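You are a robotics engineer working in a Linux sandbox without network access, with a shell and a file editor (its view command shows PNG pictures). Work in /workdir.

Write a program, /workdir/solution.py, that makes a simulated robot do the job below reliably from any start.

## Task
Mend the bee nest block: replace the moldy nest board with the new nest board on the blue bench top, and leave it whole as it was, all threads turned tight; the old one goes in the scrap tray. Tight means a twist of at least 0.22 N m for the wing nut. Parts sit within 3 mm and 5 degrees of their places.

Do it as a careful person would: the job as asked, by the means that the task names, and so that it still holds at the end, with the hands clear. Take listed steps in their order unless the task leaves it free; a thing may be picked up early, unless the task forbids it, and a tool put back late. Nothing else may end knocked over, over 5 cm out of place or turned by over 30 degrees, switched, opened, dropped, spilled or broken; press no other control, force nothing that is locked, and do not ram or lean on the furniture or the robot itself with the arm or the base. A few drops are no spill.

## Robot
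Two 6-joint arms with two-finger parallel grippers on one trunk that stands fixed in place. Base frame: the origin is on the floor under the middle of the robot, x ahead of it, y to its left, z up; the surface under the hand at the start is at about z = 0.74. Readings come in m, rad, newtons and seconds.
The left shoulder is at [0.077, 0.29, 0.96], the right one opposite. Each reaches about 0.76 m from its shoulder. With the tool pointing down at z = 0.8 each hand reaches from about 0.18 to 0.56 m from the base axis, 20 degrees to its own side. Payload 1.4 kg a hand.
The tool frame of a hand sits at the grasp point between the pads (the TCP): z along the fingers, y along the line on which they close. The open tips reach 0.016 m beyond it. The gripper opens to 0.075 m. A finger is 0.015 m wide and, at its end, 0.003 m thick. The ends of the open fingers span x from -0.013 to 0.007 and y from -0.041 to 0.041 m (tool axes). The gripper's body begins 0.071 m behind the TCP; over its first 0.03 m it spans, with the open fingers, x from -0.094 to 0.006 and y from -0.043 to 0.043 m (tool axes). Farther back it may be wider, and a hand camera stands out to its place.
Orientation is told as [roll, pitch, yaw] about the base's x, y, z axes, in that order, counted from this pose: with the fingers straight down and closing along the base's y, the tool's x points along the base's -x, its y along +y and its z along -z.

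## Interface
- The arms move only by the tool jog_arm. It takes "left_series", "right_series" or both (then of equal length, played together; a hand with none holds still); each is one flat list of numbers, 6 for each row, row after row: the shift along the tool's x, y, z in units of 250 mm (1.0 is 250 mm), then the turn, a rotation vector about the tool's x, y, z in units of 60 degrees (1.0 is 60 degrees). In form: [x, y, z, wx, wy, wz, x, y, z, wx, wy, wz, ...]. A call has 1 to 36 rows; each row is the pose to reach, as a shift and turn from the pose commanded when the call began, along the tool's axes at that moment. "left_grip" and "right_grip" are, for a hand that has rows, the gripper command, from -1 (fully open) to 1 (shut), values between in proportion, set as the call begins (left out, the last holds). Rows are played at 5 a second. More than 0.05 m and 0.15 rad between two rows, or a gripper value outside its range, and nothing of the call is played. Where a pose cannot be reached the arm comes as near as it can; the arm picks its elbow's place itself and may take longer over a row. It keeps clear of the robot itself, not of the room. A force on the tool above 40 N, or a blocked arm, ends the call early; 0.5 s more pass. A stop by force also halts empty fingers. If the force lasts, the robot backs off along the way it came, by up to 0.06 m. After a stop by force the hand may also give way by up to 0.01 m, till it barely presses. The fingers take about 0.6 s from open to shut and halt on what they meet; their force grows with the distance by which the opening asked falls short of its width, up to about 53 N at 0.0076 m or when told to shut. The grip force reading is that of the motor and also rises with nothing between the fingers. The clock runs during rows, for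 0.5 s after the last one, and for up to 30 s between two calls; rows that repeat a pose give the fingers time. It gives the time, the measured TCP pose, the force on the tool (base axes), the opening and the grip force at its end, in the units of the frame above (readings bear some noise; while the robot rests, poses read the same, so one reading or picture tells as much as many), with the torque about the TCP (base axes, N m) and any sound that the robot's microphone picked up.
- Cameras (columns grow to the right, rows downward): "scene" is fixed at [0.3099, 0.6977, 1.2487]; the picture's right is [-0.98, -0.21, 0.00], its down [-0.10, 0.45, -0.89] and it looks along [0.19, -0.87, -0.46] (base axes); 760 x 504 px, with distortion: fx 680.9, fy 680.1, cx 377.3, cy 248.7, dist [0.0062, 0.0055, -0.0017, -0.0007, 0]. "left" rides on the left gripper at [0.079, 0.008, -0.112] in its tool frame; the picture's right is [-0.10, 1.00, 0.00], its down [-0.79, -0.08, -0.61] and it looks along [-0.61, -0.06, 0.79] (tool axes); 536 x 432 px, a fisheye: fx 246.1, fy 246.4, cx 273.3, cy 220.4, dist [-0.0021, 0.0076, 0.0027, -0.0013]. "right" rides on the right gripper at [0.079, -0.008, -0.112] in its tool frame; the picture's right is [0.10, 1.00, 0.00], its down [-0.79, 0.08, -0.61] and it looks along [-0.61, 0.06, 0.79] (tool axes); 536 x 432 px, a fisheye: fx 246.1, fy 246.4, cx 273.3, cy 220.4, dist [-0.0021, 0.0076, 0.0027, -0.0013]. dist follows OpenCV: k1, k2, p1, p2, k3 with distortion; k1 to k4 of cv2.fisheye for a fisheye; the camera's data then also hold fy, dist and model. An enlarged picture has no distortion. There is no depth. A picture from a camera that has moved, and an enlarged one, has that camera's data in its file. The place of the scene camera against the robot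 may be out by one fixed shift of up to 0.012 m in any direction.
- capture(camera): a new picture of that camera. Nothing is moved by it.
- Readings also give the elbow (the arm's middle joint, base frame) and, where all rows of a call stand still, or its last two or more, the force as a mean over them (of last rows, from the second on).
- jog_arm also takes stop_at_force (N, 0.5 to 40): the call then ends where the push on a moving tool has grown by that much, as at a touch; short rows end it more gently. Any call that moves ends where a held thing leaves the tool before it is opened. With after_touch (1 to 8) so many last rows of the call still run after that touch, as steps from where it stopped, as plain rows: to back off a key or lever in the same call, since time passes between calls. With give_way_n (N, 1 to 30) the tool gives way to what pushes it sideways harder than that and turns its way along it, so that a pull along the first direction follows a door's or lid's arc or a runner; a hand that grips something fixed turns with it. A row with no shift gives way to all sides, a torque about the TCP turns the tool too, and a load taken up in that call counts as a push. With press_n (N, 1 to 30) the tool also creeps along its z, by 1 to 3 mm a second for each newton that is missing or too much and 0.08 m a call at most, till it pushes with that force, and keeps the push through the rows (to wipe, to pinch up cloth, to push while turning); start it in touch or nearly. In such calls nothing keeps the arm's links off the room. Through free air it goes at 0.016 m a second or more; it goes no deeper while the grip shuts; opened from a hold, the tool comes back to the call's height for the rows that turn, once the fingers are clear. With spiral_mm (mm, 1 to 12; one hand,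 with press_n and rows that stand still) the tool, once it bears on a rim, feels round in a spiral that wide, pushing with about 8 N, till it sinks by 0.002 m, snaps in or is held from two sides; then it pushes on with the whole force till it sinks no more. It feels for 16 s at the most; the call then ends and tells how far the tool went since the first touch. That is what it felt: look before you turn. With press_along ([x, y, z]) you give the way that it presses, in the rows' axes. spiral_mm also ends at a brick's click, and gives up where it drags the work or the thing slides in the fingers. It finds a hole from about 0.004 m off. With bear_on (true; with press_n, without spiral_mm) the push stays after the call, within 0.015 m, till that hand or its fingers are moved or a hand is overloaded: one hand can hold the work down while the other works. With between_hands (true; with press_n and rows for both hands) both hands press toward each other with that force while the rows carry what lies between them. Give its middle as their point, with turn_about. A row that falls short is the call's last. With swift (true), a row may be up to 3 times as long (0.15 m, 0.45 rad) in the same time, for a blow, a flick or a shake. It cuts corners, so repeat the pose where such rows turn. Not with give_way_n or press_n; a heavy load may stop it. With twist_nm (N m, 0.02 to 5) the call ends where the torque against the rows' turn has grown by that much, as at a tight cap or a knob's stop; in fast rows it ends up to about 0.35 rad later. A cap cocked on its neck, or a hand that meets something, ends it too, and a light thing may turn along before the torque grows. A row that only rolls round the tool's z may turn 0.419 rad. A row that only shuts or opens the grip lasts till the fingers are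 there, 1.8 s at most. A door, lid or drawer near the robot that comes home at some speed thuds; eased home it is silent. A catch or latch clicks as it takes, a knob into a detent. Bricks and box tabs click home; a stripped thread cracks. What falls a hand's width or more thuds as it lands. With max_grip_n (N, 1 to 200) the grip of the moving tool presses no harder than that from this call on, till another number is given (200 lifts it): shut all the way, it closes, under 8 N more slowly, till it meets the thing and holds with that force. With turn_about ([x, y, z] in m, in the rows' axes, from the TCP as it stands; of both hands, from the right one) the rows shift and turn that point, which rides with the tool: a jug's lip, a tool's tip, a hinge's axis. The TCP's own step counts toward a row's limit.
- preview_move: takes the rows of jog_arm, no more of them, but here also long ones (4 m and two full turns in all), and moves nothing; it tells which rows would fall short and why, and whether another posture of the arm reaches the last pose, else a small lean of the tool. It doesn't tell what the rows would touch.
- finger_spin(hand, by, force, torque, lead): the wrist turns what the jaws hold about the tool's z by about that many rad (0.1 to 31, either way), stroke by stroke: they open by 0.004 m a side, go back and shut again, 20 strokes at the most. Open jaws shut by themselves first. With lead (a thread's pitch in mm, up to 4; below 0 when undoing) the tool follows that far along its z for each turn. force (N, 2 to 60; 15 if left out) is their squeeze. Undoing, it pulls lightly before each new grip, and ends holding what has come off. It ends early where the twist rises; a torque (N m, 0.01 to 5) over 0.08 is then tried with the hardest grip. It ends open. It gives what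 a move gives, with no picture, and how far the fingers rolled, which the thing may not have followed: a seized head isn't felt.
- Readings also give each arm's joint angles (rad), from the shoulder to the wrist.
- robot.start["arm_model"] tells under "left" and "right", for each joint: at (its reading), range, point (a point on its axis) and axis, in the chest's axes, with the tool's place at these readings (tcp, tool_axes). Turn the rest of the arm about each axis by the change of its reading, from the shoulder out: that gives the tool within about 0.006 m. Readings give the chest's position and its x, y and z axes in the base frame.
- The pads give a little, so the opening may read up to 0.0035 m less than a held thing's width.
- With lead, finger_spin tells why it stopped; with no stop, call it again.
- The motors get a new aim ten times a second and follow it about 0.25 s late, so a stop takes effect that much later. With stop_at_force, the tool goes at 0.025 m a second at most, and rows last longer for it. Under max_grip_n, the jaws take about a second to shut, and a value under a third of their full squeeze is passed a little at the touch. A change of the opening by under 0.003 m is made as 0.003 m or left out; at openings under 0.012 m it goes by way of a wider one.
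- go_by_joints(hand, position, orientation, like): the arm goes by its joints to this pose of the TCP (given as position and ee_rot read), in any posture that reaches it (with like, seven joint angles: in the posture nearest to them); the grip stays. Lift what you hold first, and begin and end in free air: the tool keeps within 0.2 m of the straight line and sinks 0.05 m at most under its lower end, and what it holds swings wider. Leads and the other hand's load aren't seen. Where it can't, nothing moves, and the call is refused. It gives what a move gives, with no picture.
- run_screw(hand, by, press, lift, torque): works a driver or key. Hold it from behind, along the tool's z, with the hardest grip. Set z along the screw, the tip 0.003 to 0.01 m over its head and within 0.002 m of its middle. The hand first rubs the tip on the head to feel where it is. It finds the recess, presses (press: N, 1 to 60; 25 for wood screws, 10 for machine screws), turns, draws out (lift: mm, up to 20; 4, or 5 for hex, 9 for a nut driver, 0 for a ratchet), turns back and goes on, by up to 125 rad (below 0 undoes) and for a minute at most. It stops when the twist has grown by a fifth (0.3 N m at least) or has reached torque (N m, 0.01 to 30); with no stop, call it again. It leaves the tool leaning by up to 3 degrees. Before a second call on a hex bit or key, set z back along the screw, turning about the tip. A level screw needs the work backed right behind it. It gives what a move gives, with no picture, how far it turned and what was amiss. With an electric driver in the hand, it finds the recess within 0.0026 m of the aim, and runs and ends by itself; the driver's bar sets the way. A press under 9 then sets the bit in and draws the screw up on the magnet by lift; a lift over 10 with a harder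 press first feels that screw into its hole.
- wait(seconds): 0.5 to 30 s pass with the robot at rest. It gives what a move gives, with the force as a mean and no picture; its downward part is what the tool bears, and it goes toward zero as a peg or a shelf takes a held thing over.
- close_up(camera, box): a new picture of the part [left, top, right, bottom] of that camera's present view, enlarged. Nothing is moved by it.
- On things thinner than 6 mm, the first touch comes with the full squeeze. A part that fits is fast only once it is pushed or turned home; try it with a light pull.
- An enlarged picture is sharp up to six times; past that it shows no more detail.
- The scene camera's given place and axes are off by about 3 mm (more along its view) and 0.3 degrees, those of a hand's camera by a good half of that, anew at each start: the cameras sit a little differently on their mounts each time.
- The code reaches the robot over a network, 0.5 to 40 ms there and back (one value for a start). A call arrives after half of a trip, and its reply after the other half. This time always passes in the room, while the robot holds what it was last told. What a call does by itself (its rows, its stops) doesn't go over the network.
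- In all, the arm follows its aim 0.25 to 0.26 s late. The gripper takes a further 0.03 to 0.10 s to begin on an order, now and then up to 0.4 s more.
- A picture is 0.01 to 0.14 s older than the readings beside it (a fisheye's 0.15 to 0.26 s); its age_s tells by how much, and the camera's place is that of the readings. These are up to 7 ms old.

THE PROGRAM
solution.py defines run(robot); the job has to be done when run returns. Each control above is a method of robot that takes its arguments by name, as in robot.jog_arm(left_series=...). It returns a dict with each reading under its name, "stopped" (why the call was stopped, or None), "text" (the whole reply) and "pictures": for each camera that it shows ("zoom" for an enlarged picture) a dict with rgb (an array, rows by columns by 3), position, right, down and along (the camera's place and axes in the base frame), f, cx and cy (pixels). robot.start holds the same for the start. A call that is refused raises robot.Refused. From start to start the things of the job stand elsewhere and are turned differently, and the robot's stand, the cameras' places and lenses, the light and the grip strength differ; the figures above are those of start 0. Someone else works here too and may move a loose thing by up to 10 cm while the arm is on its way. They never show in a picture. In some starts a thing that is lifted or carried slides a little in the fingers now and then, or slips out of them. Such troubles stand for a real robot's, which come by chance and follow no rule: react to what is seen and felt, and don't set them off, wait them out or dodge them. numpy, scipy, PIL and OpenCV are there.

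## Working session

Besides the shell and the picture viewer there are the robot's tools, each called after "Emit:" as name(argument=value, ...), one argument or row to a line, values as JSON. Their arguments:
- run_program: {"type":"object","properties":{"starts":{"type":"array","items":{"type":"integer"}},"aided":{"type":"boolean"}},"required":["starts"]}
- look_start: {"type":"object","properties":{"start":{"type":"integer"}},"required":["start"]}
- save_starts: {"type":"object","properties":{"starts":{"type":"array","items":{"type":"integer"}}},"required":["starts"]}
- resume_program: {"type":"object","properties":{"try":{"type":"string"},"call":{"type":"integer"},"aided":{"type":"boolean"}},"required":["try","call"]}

Start 0 reads:
t: 0.0
left_position: [0.3077, 0.1284, 1.0007]
left_ee_rot: [-0.007, -0.001, -0.003]
left_force: [0.4, -0.9, 0.1]
left_wrist_torque: [-0.03, 0.0, -0.02]
left_width: 0.075
left_gripper_force: 0.0
left_joint angles: [0.527, 0.253, 0.0, 1.456, 1.428, 1.564, 0.525]
left_elbow: [0.135, 0.256, 1.216]
right_position: [0.2502, -0.112, 1.0289]
right_ee_rot: [0.002, -0.007, 0.004]
right_force: [0.1, 0.3, 0.3]
right_wrist_torque: [-0.01, -0.01, 0.01]
right_width: 0.075
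right_gripper_force: 0.0
right_joint angles: [0.679, 0.117, 0.0, 1.506, 1.511, 1.574, 0.674]
right_elbow: [0.0999, -0.268, 1.2219]
chest position: [0.0001, -0.0001, 0.96]
chest axes: [[1.0, -0.0004, 0.0], [0.0004, 1.0, 0.0], [0.0, 0.0, 1.0]]
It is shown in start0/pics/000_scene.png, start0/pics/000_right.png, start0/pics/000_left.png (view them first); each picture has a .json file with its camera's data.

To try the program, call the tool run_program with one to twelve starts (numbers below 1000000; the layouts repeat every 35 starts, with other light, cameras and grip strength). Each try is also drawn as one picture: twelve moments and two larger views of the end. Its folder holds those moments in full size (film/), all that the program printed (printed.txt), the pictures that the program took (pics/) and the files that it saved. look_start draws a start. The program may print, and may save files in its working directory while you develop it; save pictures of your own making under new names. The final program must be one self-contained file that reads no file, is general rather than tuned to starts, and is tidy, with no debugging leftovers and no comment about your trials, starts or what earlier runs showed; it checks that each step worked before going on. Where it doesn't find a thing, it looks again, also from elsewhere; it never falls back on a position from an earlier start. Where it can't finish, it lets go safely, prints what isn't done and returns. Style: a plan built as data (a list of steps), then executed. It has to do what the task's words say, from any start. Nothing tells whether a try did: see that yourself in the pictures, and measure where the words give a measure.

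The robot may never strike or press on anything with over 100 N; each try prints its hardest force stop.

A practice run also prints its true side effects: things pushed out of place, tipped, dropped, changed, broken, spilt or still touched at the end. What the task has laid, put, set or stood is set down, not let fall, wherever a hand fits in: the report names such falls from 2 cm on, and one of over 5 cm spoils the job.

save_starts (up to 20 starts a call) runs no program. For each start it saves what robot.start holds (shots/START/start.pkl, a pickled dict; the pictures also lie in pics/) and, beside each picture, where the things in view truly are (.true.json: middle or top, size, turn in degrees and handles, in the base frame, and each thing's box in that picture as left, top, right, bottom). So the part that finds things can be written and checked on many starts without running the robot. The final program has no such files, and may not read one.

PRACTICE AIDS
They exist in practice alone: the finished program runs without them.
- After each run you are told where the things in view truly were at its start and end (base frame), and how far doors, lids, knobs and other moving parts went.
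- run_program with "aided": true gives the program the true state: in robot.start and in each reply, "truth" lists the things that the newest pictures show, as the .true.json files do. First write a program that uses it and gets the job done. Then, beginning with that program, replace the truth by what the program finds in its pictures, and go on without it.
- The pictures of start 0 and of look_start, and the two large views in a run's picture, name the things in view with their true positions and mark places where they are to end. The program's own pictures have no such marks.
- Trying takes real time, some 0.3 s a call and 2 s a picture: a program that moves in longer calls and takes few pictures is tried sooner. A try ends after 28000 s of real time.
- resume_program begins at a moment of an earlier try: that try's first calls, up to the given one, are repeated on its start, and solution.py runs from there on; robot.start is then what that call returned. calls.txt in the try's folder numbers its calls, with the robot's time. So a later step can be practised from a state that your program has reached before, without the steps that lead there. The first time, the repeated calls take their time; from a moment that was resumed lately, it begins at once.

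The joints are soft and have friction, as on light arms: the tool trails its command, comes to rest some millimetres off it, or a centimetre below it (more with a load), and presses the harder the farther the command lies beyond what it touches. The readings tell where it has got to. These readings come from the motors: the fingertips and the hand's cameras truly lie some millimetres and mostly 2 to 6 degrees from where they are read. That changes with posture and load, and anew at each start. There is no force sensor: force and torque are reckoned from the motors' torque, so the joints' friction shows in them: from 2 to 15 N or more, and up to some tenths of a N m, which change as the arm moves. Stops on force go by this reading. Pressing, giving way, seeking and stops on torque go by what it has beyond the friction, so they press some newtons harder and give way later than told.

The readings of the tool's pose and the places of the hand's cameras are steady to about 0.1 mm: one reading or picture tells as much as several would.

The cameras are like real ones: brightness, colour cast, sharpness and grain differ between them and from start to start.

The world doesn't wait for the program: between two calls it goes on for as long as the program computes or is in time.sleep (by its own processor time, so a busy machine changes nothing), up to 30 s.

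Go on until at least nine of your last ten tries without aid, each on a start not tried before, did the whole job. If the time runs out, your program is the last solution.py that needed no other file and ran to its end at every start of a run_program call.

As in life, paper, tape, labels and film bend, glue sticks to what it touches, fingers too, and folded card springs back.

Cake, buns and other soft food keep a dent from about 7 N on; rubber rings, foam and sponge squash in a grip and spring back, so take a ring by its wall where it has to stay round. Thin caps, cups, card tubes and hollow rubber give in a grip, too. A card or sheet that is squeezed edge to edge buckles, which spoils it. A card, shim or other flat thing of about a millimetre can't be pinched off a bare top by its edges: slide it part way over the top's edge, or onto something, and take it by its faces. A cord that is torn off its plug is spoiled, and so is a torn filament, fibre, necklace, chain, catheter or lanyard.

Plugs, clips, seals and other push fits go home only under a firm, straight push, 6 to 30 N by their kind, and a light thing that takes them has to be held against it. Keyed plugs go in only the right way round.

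```bash
cd /workdir; ls -laR . | head -50; cat start0/pics/*.json; nproc; free -g; python3 -c "import cv2, scipy, numpy; print(cv2.__version__, scipy.__version__, numpy.__version__)"; pip list 2>/dev/null
```

```text
.:
total 16
drwxr-xr-x  4 agent agent 4096 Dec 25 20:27 .
drwxr-xr-x 22 root  root  4096 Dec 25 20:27 ..
drwxr-xr-x  2 agent agent 4096 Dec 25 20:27 pics
drwxr-xr-x  3 agent agent 4096 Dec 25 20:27 start0

./pics:
total 8
drwxr-xr-x 2 agent agent 4096 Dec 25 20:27 .
drwxr-xr-x 4 agent agent 4096 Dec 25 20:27 ..

./start0:
total 12
drwxr-xr-x 3 agent agent 4096 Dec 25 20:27 .
drwxr-xr-x 4 agent agent 4096 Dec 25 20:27 ..
drwxr-xr-x 2 agent agent 4096 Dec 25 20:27 pics

./start0/pics:
total 1196
drwxr-xr-x 2 agent agent   4096 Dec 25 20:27 .
drwxr-xr-x 3 agent agent   4096 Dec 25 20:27 ..
-rw-r--r-- 1 agent agent    276 Jan  1  1970 000_left.json
-rw-r--r-- 1 agent agent 333020 Jan  1  1970 000_left.png
-rw-r--r-- 1 agent agent    274 Jan  1  1970 000_right.json
-rw-r--r-- 1 agent agent 362440 Jan  1  1970 000_right.png
-rw-r--r-- 1 agent agent    278 Jan  1  1970 000_scene.json
-rw-r--r-- 1 agent agent 501645 Jan  1  1970 000_scene.png
{"position": [0.2293, 0.1367, 1.1135], "right": [0.1003, 0.9949, -0.0082], "down": [0.787, -0.0743, 0.6125], "along": [0.6088, -0.0679, -0.7905], "f": 246.1, "cx": 273.3, "cy": 220.4, "fy": 246.4, "dist": [-0.0021, 0.0076, 0.0027, -0.0013], "model": "fisheye", "age_s": 0.215}{"position": [0.1701, -0.1201, 1.1399], "right": [-0.1014, 0.9949, 0.0011], "down": [0.7828, 0.0792, 0.6172], "along": [0.614, 0.0634, -0.7868], "f": 246.1, "cx": 273.3, "cy": 220.4, "fy": 246.4, "dist": [-0.0021, 0.0076, 0.0027, -0.0013], "model": "fisheye", "age_s": 0.17}{"position": [0.3099, 0.6977, 1.2487], "right": [-0.9768, -0.2142, 0.0], "down": [-0.0992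, 0.4524, -0.8863], "along": [0.1898, -0.8657, -0.4631], "f": 680.9, "cx": 377.3, "cy": 248.7, "fy": 680.1, "dist": [0.0062, 0.0055, -0.0017, -0.0007, 0], "model": "radial", "age_s": 0.113}2
               total        used        free      shared  buff/cache   available
Mem:               3           0           3           0           0           3
Swap:              0           0           0
4.12.0 1.16.1 2.3.5
```

View /workdir/start0/pics/000_scene.png

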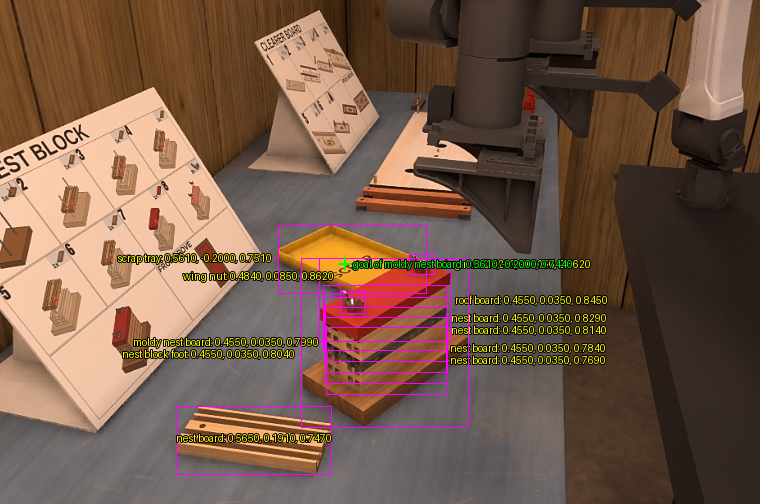

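View /workdir/start0/pics/000_left.png

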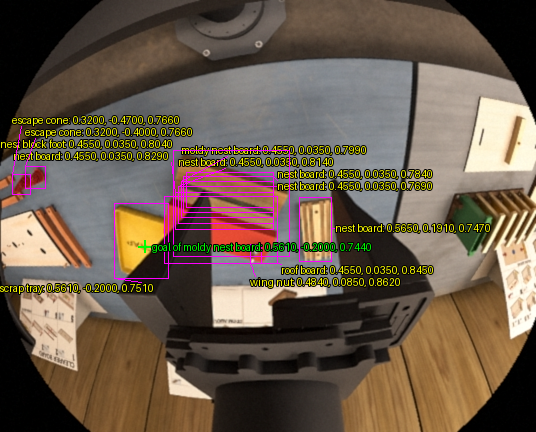

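View /workdir/start0/pics/000_right.png

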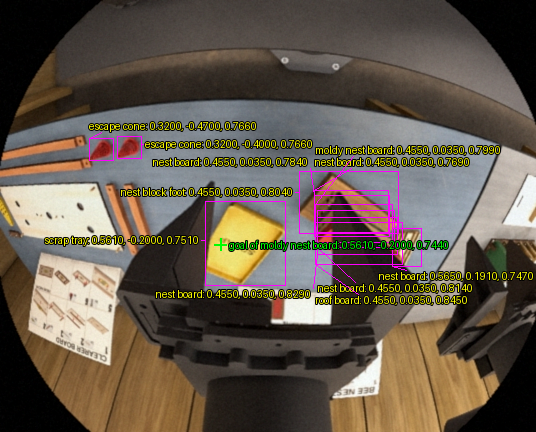

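Emit:
save_starts(
  starts=[0,1,2,3,4,5,6,7,8,9,10,11,12,13,14,15,16,17,18,19],
)

```text
shots/0: start.pkl, pics/000_scene.true.json, pics/000_right.true.json, pics/000_left.true.json
shots/1: start.pkl, pics/000_scene.true.json, pics/000_right.true.json, pics/000_left.true.json
shots/2: start.pkl, pics/000_scene.true.json, pics/000_right.true.json, pics/000_left.true.json
shots/3: start.pkl, pics/000_scene.true.json, pics/000_right.true.json, pics/000_left.true.json
shots/4: start.pkl, pics/000_scene.true.json, pics/000_right.true.json, pics/000_left.true.json
shots/5: start.pkl, pics/000_scene.true.json, pics/000_right.true.json, pics/000_left.true.json
shots/6: start.pkl, pics/000_scene.true.json, pics/000_right.true.json, pics/000_left.true.json
shots/7: start.pkl, pics/000_scene.true.json, pics/000_right.true.json, pics/000_left.true.json
shots/8: start.pkl, pics/000_scene.true.json, pics/000_right.true.json, pics/000_left.true.json
shots/9: start.pkl, pics/000_scene.true.json, pics/000_right.true.json, pics/000_left.true.json
shots/10: start.pkl, pics/000_scene.true.json, pics/000_right.true.json, pics/000_left.true.json
shots/11: start.pkl, pics/000_scene.true.json, pics/000_right.true.json, pics/000_left.true.json
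shots/12: start.pkl, pics/000_scene.true.json, pics/000_right.true.json, pics/000_left.true.json
shots/13: start.pkl, pics/000_scene.true.json, pics/000_right.true.json, pics/000_left.true.json
shots/14: start.pkl, pics/000_scene.true.json, pics/000_right.true.json, pics/000_left.true.json
shots/15: start.pkl, pics/000_scene.true.json, pics/000_right.true.json, pics/000_left.true.json
shots/16: start.pkl, pics/000_scene.true.json, pics/000_right.true.json, pics/000_left.true.json
shots/17: start.pkl, pics/000_scene.true.json, pics/000_right.true.json, pics/000_left.true.json
shots/18: start.pkl, pics/000_scene.true.json, pics/000_right.true.json, pics/000_left.true.json
shots/19: start.pkl, pics/000_scene.true.json, pics/000_right.true.json, pics/000_left.true.json
```

Emit:
look_start(
  start=1,
)

```text
t: 0.0
left_position: [0.3074, 0.2472, 0.9997]
left_ee_rot: [-0.007, -0.004, -0.002]
left_force: [-0.3, 0.5, 0.2]
left_wrist_torque: [-0.02, -0.06, 0.01]
left_width: 0.0749
left_gripper_force: 0.2
left_joint angles: [0.176, 0.089, 0.0, 1.653, 1.395, 1.564, 0.175]
left_elbow: [0.103, 0.292, 1.2231]
right_position: [0.2621, -0.0807, 1.0005]
right_ee_rot: [0.002, -0.01, 0.003]
right_force: [-0.2, 0.0, 0.3]
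right_wrist_torque: [0.0, 0.03, -0.01]
right_width: 0.0749
right_gripper_force: 0.1
right_joint angles: [0.731, 0.216, 0.0, 1.503, 1.415, 1.578, 0.728]
right_elbow: [0.1172, -0.249, 1.2179]
chest position: [-0.0002, 0.0, 0.9599]
chest axes: [[1.0, 0.0, 0.0], [0.0, 1.0, 0.0], [0.0, 0.0, 1.0]]
pictures: runs/002_start1/pics/000_scene.png, runs/002_start1/pics/000_right.png, runs/002_start1/pics/000_left.png
```

Emit:
save_starts(
  starts=[20,21,22,23,24,25,26,27,28,29,30,31,32,33,34],
)

```text
shots/20: start.pkl, pics/000_scene.true.json, pics/000_right.true.json, pics/000_left.true.json
shots/21: start.pkl, pics/000_scene.true.json, pics/000_right.true.json, pics/000_left.true.json
shots/22: start.pkl, pics/000_scene.true.json, pics/000_right.true.json, pics/000_left.true.json
shots/23: start.pkl, pics/000_scene.true.json, pics/000_right.true.json, pics/000_left.true.json
shots/24: start.pkl, pics/000_scene.true.json, pics/000_right.true.json, pics/000_left.true.json
shots/25: start.pkl, pics/000_scene.true.json, pics/000_right.true.json, pics/000_left.true.json
shots/26: start.pkl, pics/000_scene.true.json, pics/000_right.true.json, pics/000_left.true.json
shots/27: start.pkl, pics/000_scene.true.json, pics/000_right.true.json, pics/000_left.true.json
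shots/28: start.pkl, pics/000_scene.true.json, pics/000_right.true.json, pics/000_left.true.json
shots/29: start.pkl, pics/000_scene.true.json, pics/000_right.true.json, pics/000_left.true.json
shots/30: start.pkl, pics/000_scene.true.json, pics/000_right.true.json, pics/000_left.true.json
shots/31: start.pkl, pics/000_scene.true.json, pics/000_right.true.json, pics/000_left.true.json
shots/32: start.pkl, pics/000_scene.true.json, pics/000_right.true.json, pics/000_left.true.json
shots/33: start.pkl, pics/000_scene.true.json, pics/000_right.true.json, pics/000_left.true.json
shots/34: start.pkl, pics/000_scene.true.json, pics/000_right.true.json, pics/000_left.true.json
```

```bash
cd /workdir; ls -R shots/0 runs; cat shots/0/pics/000_scene.true.json; echo; python3 -c "
import pickle
s=pickle.load(open('shots/0/start.pkl','rb'))
for k,v in s.items():
    if k=='pictures':
        for c,p in v.items():
            print(c,{a:(b.shape if a=='rgb' else b) for a,b in p.items()})
    else: print(k,repr(v))
"
```

```text
runs:
002_start1

runs/002_start1:
pics

runs/002_start1/pics:
000_left.json
000_left.png
000_right.json
000_right.png
000_scene.json
000_scene.png

shots/0:
pics
start.pkl

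shots/0/pics:
000_left.json
000_left.png
000_left.true.json
000_right.json
000_right.png
000_right.true.json
000_scene.json
000_scene.png
000_scene.true.json
{"time_s": 0.0, "things": [{"name": "nest board", "centre": [0.455, 0.035, 0.769], "size": [0.058, 0.15, 0.015], "yaw": -30.0, "tilt": 0, "foot_top_z": [0.762, 0.777], "box": [326, 327, 446, 394]}, {"name": "nest board", "centre": [0.455, 0.035, 0.784], "size": [0.058, 0.15, 0.015], "yaw": -30.0, "tilt": 0, "foot_top_z": [0.777, 0.792], "box": [325, 317, 446, 383]}, {"name": "nest board", "centre": [0.565, 0.191, 0.747], "size": [0.058, 0.15, 0.015], "yaw": -88.0, "tilt": 0, "foot_top_z": [0.74, 0.755], "box": [176, 406, 331, 474]}, {"name": "nest board", "centre": [0.455, 0.035, 0.814], "size": [0.058, 0.15, 0.015], "yaw": -30.0, "tilt": 0, "foot_top_z": [0.807, 0.822], "box": [324, 297, 447, 361]}, {"name": "nest board", "centre": [0.455, 0.035, 0.829], "size": [0.058, 0.15, 0.015], "yaw": -30.0, "tilt": 0, "foot_top_z": [0.822, 0.837], "box": [323, 285, 447, 350]}, {"name": "roof board", "centre": [0.455, 0.035, 0.845], "size": [0.058, 0.16, 0.016], "yaw": -30.0, "tilt": 0, "foot_top_z": [0.837, 0.853], "box": [319, 258, 451, 341]}, {"name": "wing nut", "centre": [0.426, -0.015, 0.862], "size": [0.034, 0.013, 0.019], "yaw": -30.0, "tilt": 0, "foot_top_z": [0.853, 0.872], "box": [409, 254, 433, 274]}, {"name": "wing nut", "centre": [0.484, 0.085, 0.862], "size": [0.034, 0.013, 0.019], "yaw": -30.0, "tilt": 0, "foot_top_z": [0.853, 0.872], "box": [340, 290, 364, 313]}, {"name": "moldy nest board", "centre": [0.455, 0.035, 0.799], "size": [0.058, 0.15, 0.015], "yaw": -30.0, "tilt": 0, "foot_top_z": [0.792, 0.807], "box": [325, 307, 447, 372]}, {"name": "scrap tray", "top": [0.561, -0.2, 0.744], "size": [0.119, 0.209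], "yaw": -118.0}, {"name": "nest block foot", "centre": [0.455, 0.035, 0.804], "size": [0.1, 0.19, 0.129], "yaw": -30.0, "tilt": 0, "foot_top_z": [0.74, 0.869], "box": [301, 258, 468, 427]}, {"name": "escape cone", "centre": [0.32, -0.4, 0.766], "size": [0.036, 0.036, 0.052], "yaw": -90.0, "tilt": 0, "foot_top_z": [0.74, 0.792]}, {"name": "scrap tray", "centre": [0.561, -0.2, 0.751], "size": [0.125, 0.215, 0.022], "yaw": -118.0, "tilt": 0, "foot_top_z": [0.74, 0.762], "box": [278, 225, 426, 293]}, {"name": "escape cone", "centre": [0.32, -0.47, 0.766], "size": [0.036, 0.036, 0.052], "yaw": -90.0, "tilt": 0, "foot_top_z": [0.74, 0.792]}]}
stopped None
text 't: 0.0\nleft_position: [0.3077, 0.1284, 1.0007]\nleft_ee_rot: [-0.007, -0.001, -0.003]\nleft_force: [0.4, -0.9, 0.1]\nleft_wrist_torque: [-0.03, 0.0, -0.02]\nleft_width: 0.075\nleft_gripper_force: 0.0\nleft_joint angles: [0.527, 0.253, 0.0, 1.456, 1.428, 1.564, 0.525]\nleft_elbow: [0.135, 0.256, 1.216]\nright_position: [0.2502, -0.112, 1.0289]\nright_ee_rot: [0.002, -0.007, 0.004]\nright_force: [0.1, 0.3, 0.3]\nright_wrist_torque: [-0.01, -0.01, 0.01]\nright_width: 0.075\nright_gripper_force: 0.0\nright_joint angles: [0.679, 0.117, 0.0, 1.506, 1.511, 1.574, 0.674]\nright_elbow: [0.0999, -0.268, 1.2219]\nchest position: [0.0001, -0.0001, 0.96]\nchest axes: [[1.0, -0.0004, 0.0], [0.0004, 1.0, 0.0], [0.0, 0.0, 1.0]]'
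t 0.0
left_position [0.3077, 0.1284, 1.0007]
left_ee_rot [-0.007, -0.001, -0.003]
left_force [0.4, -0.9, 0.1]
left_wrist_torque [-0.03, 0.0, -0.02]
left_width 0.075
left_gripper_force 0.0
left_joint angles [0.527, 0.253, 0.0, 1.456, 1.428, 1.564, 0.525]
left_elbow [0.135, 0.256, 1.216]
right_position [0.2502, -0.112, 1.0289]
right_ee_rot [0.002, -0.007, 0.004]
right_force [0.1, 0.3, 0.3]
right_wrist_torque [-0.01, -0.01, 0.01]
right_width 0.075
right_gripper_force 0.0
right_joint angles [0.679, 0.117, 0.0, 1.506, 1.511, 1.574, 0.674]
right_elbow [0.0999, -0.268, 1.2219]
chest position [0.0001, -0.0001, 0.96]
chest axes [[1.0, -0.0004, 0.0], [0.0004, 1.0, 0.0], [0.0, 0.0, 1.0]]
scene {'position': array([0.3099, 0.6977, 1.2487]), 'right': array([-0.9768, -0.2142,  0.    ]), 'down': array([-0.0992,  0.4524, -0.8863]), 'along': array([ 0.1898, -0.8657, -0.4631]), 'f': 680.9, 'cx': 377.3, 'cy': 248.7, 'fy': 680.1, 'dist': array([ 0.0062,  0.0055, -0.0017, -0.0007,  0.    ]), 'model': 'radial', 'age_s': 0.113, 'rgb': (504, 760, 3)}
right {'position': array([ 0.1701, -0.1201,  1.1399]), 'right': array([-0.1014,  0.9949,  0.0011]), 'down': array([0.7828, 0.0792, 0.6172]), 'along': array([ 0.614 ,  0.0634, -0.7868]), 'f': 246.1, 'cx': 273.3, 'cy': 220.4, 'fy': 246.4, 'dist': array([-0.0021,  0.0076,  0.0027, -0.0013]), 'model': 'fisheye', 'age_s': 0.17, 'rgb': (432, 536, 3)}
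left {'position': array([0.2293, 0.1367, 1.1135]), 'right': array([ 0.1003,  0.9949, -0.0082]), 'down': array([ 0.787 , -0.0743,  0.6125]), 'along': array([ 0.6088, -0.0679, -0.7905]), 'f': 246.1, 'cx': 273.3, 'cy': 220.4, 'fy': 246.4, 'dist': array([-0.0021,  0.0076,  0.0027, -0.0013]), 'model': 'fisheye', 'age_s': 0.215, 'rgb': (432, 536, 3)}
arm_model {'left': {'at': [0.52796, 0.25395, 0.0, 1.4556, 1.42716, 1.56451, 0.52552], 'range': [[-2.58309, 3.01942], [-1.53589, 2.05949], [0.0, 0.0], [0.03491, 3.05433], [-1.53589, 1.53589], [0.03491, 3.10669], [-2.05949, 2.05949]], 'point': [[0.06, 0.3, -0.0409], [0.0773, 0.2899, 0.0], [0.0773, 0.2899, 0.0], [0.1345, 0.2565, 0.2555], [0.3513, 0.1301, 0.2811], [0.3858, 0.11, 0.2073], [0.3517, 0.1297, 0.1718]], 'axis': [[0.0, 0.0, -1.0], [0.5038, 0.8638, 0.0], [0.0, 0.0, 0.0], [0.5038, 0.8638, 0.0], [0.5038, 0.8638, 0.0], [0.8638, -0.5038, 0.0048], [-0.001, 0.0078, 1.0]], 'slides': [False, False, False, False, False, False, False], 'tcp': [0.3078, 0.1287, 0.0407], 'tool_axes': [[-1.0, 0.0024, -0.001], [0.0024, 1.0, -0.0078], [0.001, -0.0078, -1.0]]}, 'right': {'at': [0.67876, 0.11746, 0.0, 1.5057, 1.51111, 1.57394, 0.67457], 'range': [[-2.58309, 3.01942], [-1.53589, 2.05949], [0.0, 0.0], [0.03491, 3.05433], [-1.53589, 1.53589], [0.03491, 3.10669], [-2.05949, 2.05949]], 'point': [[0.06, -0.3, -0.0409], [0.0756, -0.2874, 0.0], [0.0756, -0.2874, 0.0], [0.0996, -0.268, 0.2622], [0.2925, -0.1124, 0.3093], [0.3237, -0.0873, 0.2356], [0.2932, -0.112, 0.2]], 'axis': [[0.0, 0.0, 1.0], [-0.6279, 0.7783, 0.0], [0.0, 0.0, 0.0], [-0.6279, 0.7783, 0.0], [-0.6279, 0.7783, 0.0], [-0.7783, -0.6279, -0.0075], [0.0078, 0.0023, -1.0]], 'slides': [False, False, False, False, False, False, False], 'tcp': [0.2502, -0.1119, 0.0687], 'tool_axes': [[-1.0, -0.0042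, -0.0078], [-0.0043, 1.0, 0.0022], [0.0078, 0.0023, -1.0]]}}
```

View /workdir/runs/002_start1/pics/000_scene.png

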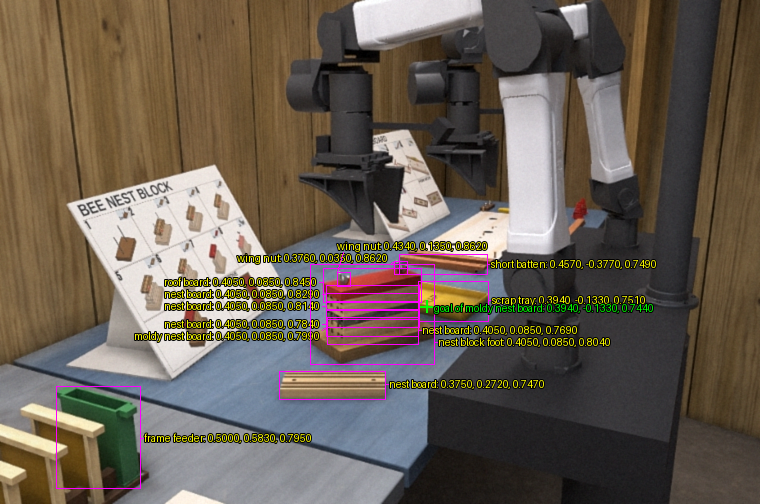

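```bash
cd /workdir; mkdir -p dev; cat > dev/tab.py <<'E'
import json,pickle,numpy as np
for i in range(35):
    s=pickle.load(open(f'shots/{i}/start.pkl','rb'))
    T={}
    for c in ['scene','left','right']:
        for t in json.load(open(f'shots/{i}/pics/000_{c}.true.json'))['things']:
            if 'centre' in t: T[(t['name'],tuple(t['centre']))]=t
    T=list(T.values())
    foot=[t for t in T if t['name']=='nest block foot'][0]
    nb=[t for t in T if t['name']=='nest board']
    new=[t for t in nb if t['centre'][2]<0.755]
    m=[t for t in T if t['name']=='moldy nest board']
    tray=[t for t in T if t['name']=='scrap tray']
    nuts=[t for t in T if t['name']=='wing nut']
    print(i,'foot',foot['centre'],foot['yaw'],foot['size'],'n',len(nb),'new',[(t['centre'],t['yaw'],t['tilt']) for t in new],'mold',[(t['centre'][2],t['yaw']) for t in m],'tray',[(t['centre'][:2],t['yaw']) for t in tray],'nuts',[(t['centre'][2],t['yaw']) for t in nuts],'cam',s['pictures']['scene']['position'].round(2),s['pictures']['scene']['f'])
    print('     ',sorted(set(t['name'] for t in T)-{'nest board','moldy nest board','scrap tray','wing nut','nest block foot','roof board'}), s['chest position'])
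E
python3 dev/tab.py
cat > dev/mont.py <<'E'
import pickle,numpy as np,cv2
for g in range(0,35,12):
    ims=[]
    for i in range(g,g+12):
        if i<35:
            s=pickle.load(open(f'shots/{i}/start.pkl','rb'))
            im=cv2.resize(s['pictures']['scene']['rgb'],(570,378),interpolation=cv2.INTER_AREA).copy()
            cv2.putText(im,str(i),(5,25),0,1,(0,255,0),2)
        else: im=np.zeros((378,570,3),np.uint8)
        ims.append(im)
    M=np.vstack([np.hstack(ims[r*3:r*3+3]) for r in range(4)])
    cv2.imwrite(f'dev/m{g}.png',M[...,::-1])
E
python3 dev/mont.py
```

```text
0 foot [0.455, 0.035, 0.804] -30.0 [0.1, 0.19, 0.129] n 5 new [([0.565, 0.191, 0.747], -88.0, 0)] mold [(0.799, -30.0)] tray [([0.561, -0.2], -118.0)] nuts [(0.862, -30.0), (0.862, -30.0)] cam [0.31 0.7  1.25] 680.9
      ['escape cone'] [0.0001, -0.0001, 0.96]
1 foot [0.405, 0.085, 0.804] -30.0 [0.1, 0.19, 0.129] n 5 new [([0.375, 0.272, 0.747], 116.0, 0)] mold [(0.799, -30.0)] tray [([0.394, -0.133], -94.0)] nuts [(0.862, -30.0), (0.862, -30.0)] cam [-0.09  1.07  1.19] 680.9
      ['escape cone', 'frame feeder', 'short batten'] [-0.0002, 0.0, 0.9599]
2 foot [0.405, 0.085, 0.804] -30.0 [0.1, 0.19, 0.129] n 5 new [([0.393, 0.307, 0.747], 68.0, 0)] mold [(0.799, -30.0)] tray [([0.46, -0.147], -108.0)] nuts [(0.862, -30.0), (0.862, -30.0)] cam [-0.06  1.06  1.3 ] 680.9
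      ['escape cone', 'short batten'] [0.0002, 0.0003, 0.96]
3 foot [0.455, 0.135, 0.804] -30.0 [0.1, 0.19, 0.129] n 5 new [([0.436, 0.335, 0.747], 127.0, 0)] mold [(0.799, -30.0)] tray [([0.484, -0.138], -92.0)] nuts [(0.862, -30.0), (0.862, -30.0)] cam [-0.03  1.07  1.36] 680.9
      ['escape cone'] [0.0001, -0.0, 0.96]
4 foot [0.405, -0.065, 0.804] -30.0 [0.1, 0.19, 0.129] n 5 new [([0.436, 0.206, 0.747], -149.0, 0)] mold [(0.799, -30.0)] tray [([0.424, -0.326], -100.0)] nuts [(0.862, -30.0), (0.862, -30.0)] cam [0.24 0.74 1.16] 642.9
      ['escape cone'] [-0.0002, 0.0, 0.9601]
5 foot [0.505, 0.085, 0.804] -30.0 [0.1, 0.19, 0.129] n 5 new [([0.509, 0.301, 0.747], 117.0, 0)] mold [(0.799, -30.0)] tray [([0.454, -0.112], -95.0)] nuts [(0.862, -30.0), (0.862, -30.0)] cam [ 0.02 -0.97  1.14] 680.9
      ['escape cone'] [-0.0, 0.0001, 0.9601]
6 foot [0.405, -0.065, 0.804] -30.0 [0.1, 0.19, 0.129] n 5 new [([0.458, 0.15, 0.747], 21.0, 0)] mold [(0.799, -30.0)] tray [([0.401, -0.327], -92.0)] nuts [(0.862, -30.0), (0.862, -30.0)] cam [0.11 0.68 1.09] 680.9
      ['escape cone', 'short batten'] [-0.0001, 0.0, 0.9599]
7 foot [0.405, -0.015, 0.804] -30.0 [0.1, 0.19, 0.129] n 5 new [([0.419, 0.199, 0.747], 138.0, 0)] mold [(0.799, -30.0)] tray [([0.355, -0.292], -77.0)] nuts [(0.862, -30.0), (0.862, -30.0)] cam [0.16 1.05 1.34] 680.9
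      ['escape cone', 'leaflet', 'short batten'] [-0.0, -0.0, 0.96]
8 foot [0.405, 0.035, 0.804] -30.0 [0.1, 0.19, 0.129] n 5 new [([0.349, 0.294, 0.747], 95.0, 0)] mold [(0.799, -30.0)] tray [([0.439, -0.235], -97.0)] nuts [(0.862, -30.0), (0.862, -30.0)] cam [0.1  0.77 1.09] 680.9
      ['escape cone', 'short batten'] [0.0002, 0.0, 0.9601]
9 foot [0.455, 0.085, 0.804] -30.0 [0.1, 0.19, 0.129] n 5 new [([0.486, 0.276, 0.747], 116.0, 0)] mold [(0.799, -30.0)] tray [([0.422, -0.178], -86.0)] nuts [(0.862, -30.0), (0.862, -30.0)] cam [0.17 1.16 1.13] 680.9
      ['escape cone'] [-0.0001, 0.0001, 0.9599]
10 foot [0.455, -0.065, 0.804] -30.0 [0.1, 0.19, 0.129] n 5 new [([0.459, 0.123, 0.747], -101.0, 0)] mold [(0.799, -30.0)] tray [([0.463, -0.318], -110.0)] nuts [(0.862, -30.0), (0.862, -30.0)] cam [0.17 0.65 1.1 ] 633.2
      ['escape cone'] [0.0, -0.0002, 0.96]
11 foot [0.405, 0.035, 0.804] -30.0 [0.1, 0.19, 0.129] n 5 new [([0.317, 0.278, 0.747], -7.0, 0)] mold [(0.799, -30.0)] tray [([0.351, -0.242], -79.0)] nuts [(0.862, -30.0), (0.862, -30.0)] cam [-0.13  1.04  1.32] 680.9
      ['escape cone', 'short batten'] [-0.0001, 0.0001, 0.9599]
12 foot [0.455, -0.065, 0.804] -30.0 [0.1, 0.19, 0.129] n 5 new [([0.429, 0.157, 0.747], 154.0, 0)] mold [(0.799, -30.0)] tray [([0.407, -0.334], -70.0)] nuts [(0.862, -30.0), (0.862, -30.0)] cam [-0.01  0.63  1.07] 680.9
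      ['escape cone', 'short batten'] [0.0001, -0.0001, 0.96]
13 foot [0.405, 0.085, 0.804] -30.0 [0.1, 0.19, 0.129] n 5 new [([0.441, 0.246, 0.747], -96.0, 0)] mold [(0.799, -30.0)] tray [([0.366, -0.144], -73.0)] nuts [(0.862, -30.0), (0.862, -30.0)] cam [-0.2   0.99  1.13] 680.9
      ['escape cone', 'short batten'] [0.0001, -0.0001, 0.9598]
14 foot [0.505, 0.085, 0.804] -30.0 [0.1, 0.19, 0.129] n 5 new [([0.451, 0.322, 0.747], 76.0, 0)] mold [(0.799, -30.0)] tray [([0.537, -0.199], -92.0)] nuts [(0.862, -30.0), (0.862, -30.0)] cam [-0.1   1.05  1.26] 680.9
      ['escape cone'] [0.0, -0.0, 0.96]
15 foot [0.455, -0.015, 0.804] -30.0 [0.1, 0.19, 0.129] n 5 new [([0.548, 0.159, 0.747], -108.0, 0)] mold [(0.799, -30.0)] tray [([0.427, -0.261], -95.0)] nuts [(0.862, -30.0), (0.862, -30.0)] cam [0.05 0.98 1.35] 680.9
      ['escape cone'] [0.0001, 0.0001, 0.9601]
16 foot [0.505, 0.135, 0.804] -30.0 [0.1, 0.19, 0.129] n 5 new [([0.605, 0.367, 0.747], -86.0, 0)] mold [(0.799, -30.0)] tray [([0.469, -0.144], -68.0)] nuts [(0.862, -30.0), (0.862, -30.0)] cam [0.02 0.78 1.11] 680.9
      ['escape cone'] [0.0002, 0.0, 0.9601]
17 foot [0.455, 0.085, 0.804] -30.0 [0.1, 0.19, 0.129] n 5 new [([0.5, 0.267, 0.747], 76.0, 0)] mold [(0.799, -30.0)] tray [([0.507, -0.14], -84.0)] nuts [(0.862, -30.0), (0.862, -30.0)] cam [-0.31  0.82  1.34] 680.9
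      ['escape cone'] [0.0, -0.0001, 0.96]
18 foot [0.505, 0.135, 0.804] -30.0 [0.1, 0.19, 0.129] n 5 new [([0.458, 0.361, 0.747], 8.0, 0)] mold [(0.799, -30.0)] tray [([0.478, -0.116], -109.0)] nuts [(0.862, -30.0), (0.862, -30.0)] cam [0.29 0.88 1.24] 581.1
      ['escape cone'] [0.0001, -0.0002, 0.9602]
19 foot [0.405, -0.015, 0.804] -30.0 [0.1, 0.19, 0.129] n 5 new [([0.39, 0.189, 0.747], 30.0, 0)] mold [(0.799, -30.0)] tray [([0.525, -0.27], -79.0)] nuts [(0.862, -30.0), (0.862, -30.0)] cam [0.12 0.71 1.09] 632.2
      ['escape cone', 'short batten'] [-0.0001, 0.0001, 0.9599]
20 foot [0.405, -0.015, 0.804] -30.0 [0.1, 0.19, 0.129] n 5 new [([0.475, 0.204, 0.747], 112.0, 0)] mold [(0.799, -30.0)] tray [([0.492, -0.267], -108.0)] nuts [(0.862, -30.0), (0.862, -30.0)] cam [0.26 0.75 1.09] 636.1
      ['escape cone', 'short batten'] [0.0001, -0.0001, 0.9599]
21 foot [0.355, 0.085, 0.804] -30.0 [0.1, 0.19, 0.129] n 5 new [([0.348, 0.283, 0.747], -56.0, 0)] mold [(0.799, -30.0)] tray [([0.456, -0.143], -89.0)] nuts [(0.862, -30.0), (0.862, -30.0)] cam [0.16 0.82 1.08] 625.4
      ['escape cone', 'leaflet', 'short batten'] [0.0, 0.0, 0.9598]
22 foot [0.455, -0.065, 0.804] -30.0 [0.1, 0.19, 0.129] n 5 new [([0.525, 0.107, 0.747], 106.0, 0)] mold [(0.799, -30.0)] tray [([0.419, -0.304], -110.0)] nuts [(0.862, -30.0), (0.862, -30.0)] cam [-0.21  0.27  1.22] 680.9
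      ['escape cone'] [-0.0, 0.0, 0.9599]
23 foot [0.455, 0.085, 0.804] -30.0 [0.1, 0.19, 0.129] n 5 new [([0.388, 0.389, 0.747], -160.0, 0)] mold [(0.799, -30.0)] tray [([0.453, -0.123], -86.0)] nuts [(0.862, -30.0), (0.862, -30.0)] cam [0.04 0.9  1.24] 633.2
      ['escape cone'] [0.0, 0.0001, 0.96]
24 foot [0.405, 0.035, 0.804] -30.0 [0.1, 0.19, 0.129] n 5 new [([0.474, 0.254, 0.747], 141.0, 0)] mold [(0.799, -30.0)] tray [([0.421, -0.232], -75.0)] nuts [(0.862, -30.0), (0.862, -30.0)] cam [0.07 0.76 1.14] 680.3
      ['escape cone'] [0.0001, -0.0, 0.9599]
25 foot [0.505, -0.065, 0.804] -30.0 [0.1, 0.19, 0.129] n 5 new [([0.428, 0.141, 0.747], -96.0, 0)] mold [(0.799, -30.0)] tray [([0.539, -0.292], -73.0)] nuts [(0.862, -30.0), (0.862, -30.0)] cam [-0.15  0.91  1.19] 680.9
      ['escape cone'] [0.0, 0.0001, 0.9601]
26 foot [0.505, 0.035, 0.804] -30.0 [0.1, 0.19, 0.129] n 5 new [([0.493, 0.258, 0.747], 59.0, 0)] mold [(0.799, -30.0)] tray [([0.563, -0.239], -58.0)] nuts [(0.862, -30.0), (0.862, -30.0)] cam [0.08 1.07 1.25] 680.9
      ['escape cone'] [-0.0, 0.0, 0.9601]
27 foot [0.405, -0.065, 0.804] -30.0 [0.1, 0.19, 0.129] n 5 new [([0.525, 0.129, 0.747], 83.0, 0)] mold [(0.799, -30.0)] tray [([0.493, -0.326], -88.0)] nuts [(0.862, -30.0), (0.862, -30.0)] cam [-0.15 -0.72  1.2 ] 680.9
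      ['escape cone'] [0.0001, 0.0003, 0.9601]
28 foot [0.455, 0.035, 0.804] -30.0 [0.1, 0.19, 0.129] n 5 new [([0.544, 0.271, 0.747], 87.0, 0)] mold [(0.799, -30.0)] tray [([0.462, -0.227], -79.0)] nuts [(0.862, -30.0), (0.862, -30.0)] cam [0.02 0.75 1.11] 680.9
      ['escape cone', 'leaflet', 'short batten'] [0.0001, 0.0001, 0.96]
29 foot [0.455, 0.035, 0.804] -30.0 [0.1, 0.19, 0.129] n 5 new [([0.506, 0.238, 0.747], -162.0, 0)] mold [(0.799, -30.0)] tray [([0.419, -0.233], -67.0)] nuts [(0.862, -30.0), (0.862, -30.0)] cam [ 0.02 -0.73  1.08] 571.3
      ['escape cone'] [-0.0, 0.0, 0.96]
30 foot [0.405, -0.065, 0.804] -30.0 [0.1, 0.19, 0.129] n 5 new [([0.559, 0.11, 0.747], -12.0, 0)] mold [(0.799, -30.0)] tray [([0.434, -0.299], -58.0)] nuts [(0.862, -30.0), (0.862, -30.0)] cam [0.27 0.67 1.26] 680.9
      ['escape cone'] [0.0, -0.0, 0.9599]
31 foot [0.405, -0.065, 0.804] -30.0 [0.1, 0.19, 0.129] n 5 new [([0.446, 0.136, 0.747], 102.0, 0)] mold [(0.799, -30.0)] tray [([0.356, -0.339], -80.0)] nuts [(0.862, -30.0), (0.862, -30.0)] cam [0.11 0.62 1.18] 680.9
      ['escape cone', 'short batten'] [0.0, -0.0001, 0.9601]
32 foot [0.405, 0.085, 0.804] -30.0 [0.1, 0.19, 0.129] n 5 new [([0.509, 0.315, 0.747], -133.0, 0)] mold [(0.799, -30.0)] tray [([0.462, -0.165], -92.0)] nuts [(0.862, -30.0), (0.862, -30.0)] cam [0.01 0.81 1.1 ] 680.9
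      ['escape cone', 'frame feeder'] [-0.0001, -0.0001, 0.9599]
33 foot [0.455, 0.085, 0.804] -30.0 [0.1, 0.19, 0.129] n 5 new [([0.519, 0.395, 0.747], -173.0, 0)] mold [(0.799, -30.0)] tray [([0.428, -0.175], -106.0)] nuts [(0.862, -30.0), (0.862, -30.0)] cam [-0.03  0.82  1.15] 680.9
      ['escape cone'] [0.0, 0.0001, 0.96]
34 foot [0.405, 0.035, 0.804] -30.0 [0.1, 0.19, 0.129] n 5 new [([0.37, 0.234, 0.747], 103.0, 0)] mold [(0.799, -30.0)] tray [([0.371, -0.246], -66.0)] nuts [(0.862, -30.0), (0.862, -30.0)] cam [-0.08  1.39  1.44] 680.9
      ['escape cone', 'leaflet'] [-0.0, -0.0001, 0.9601]
```

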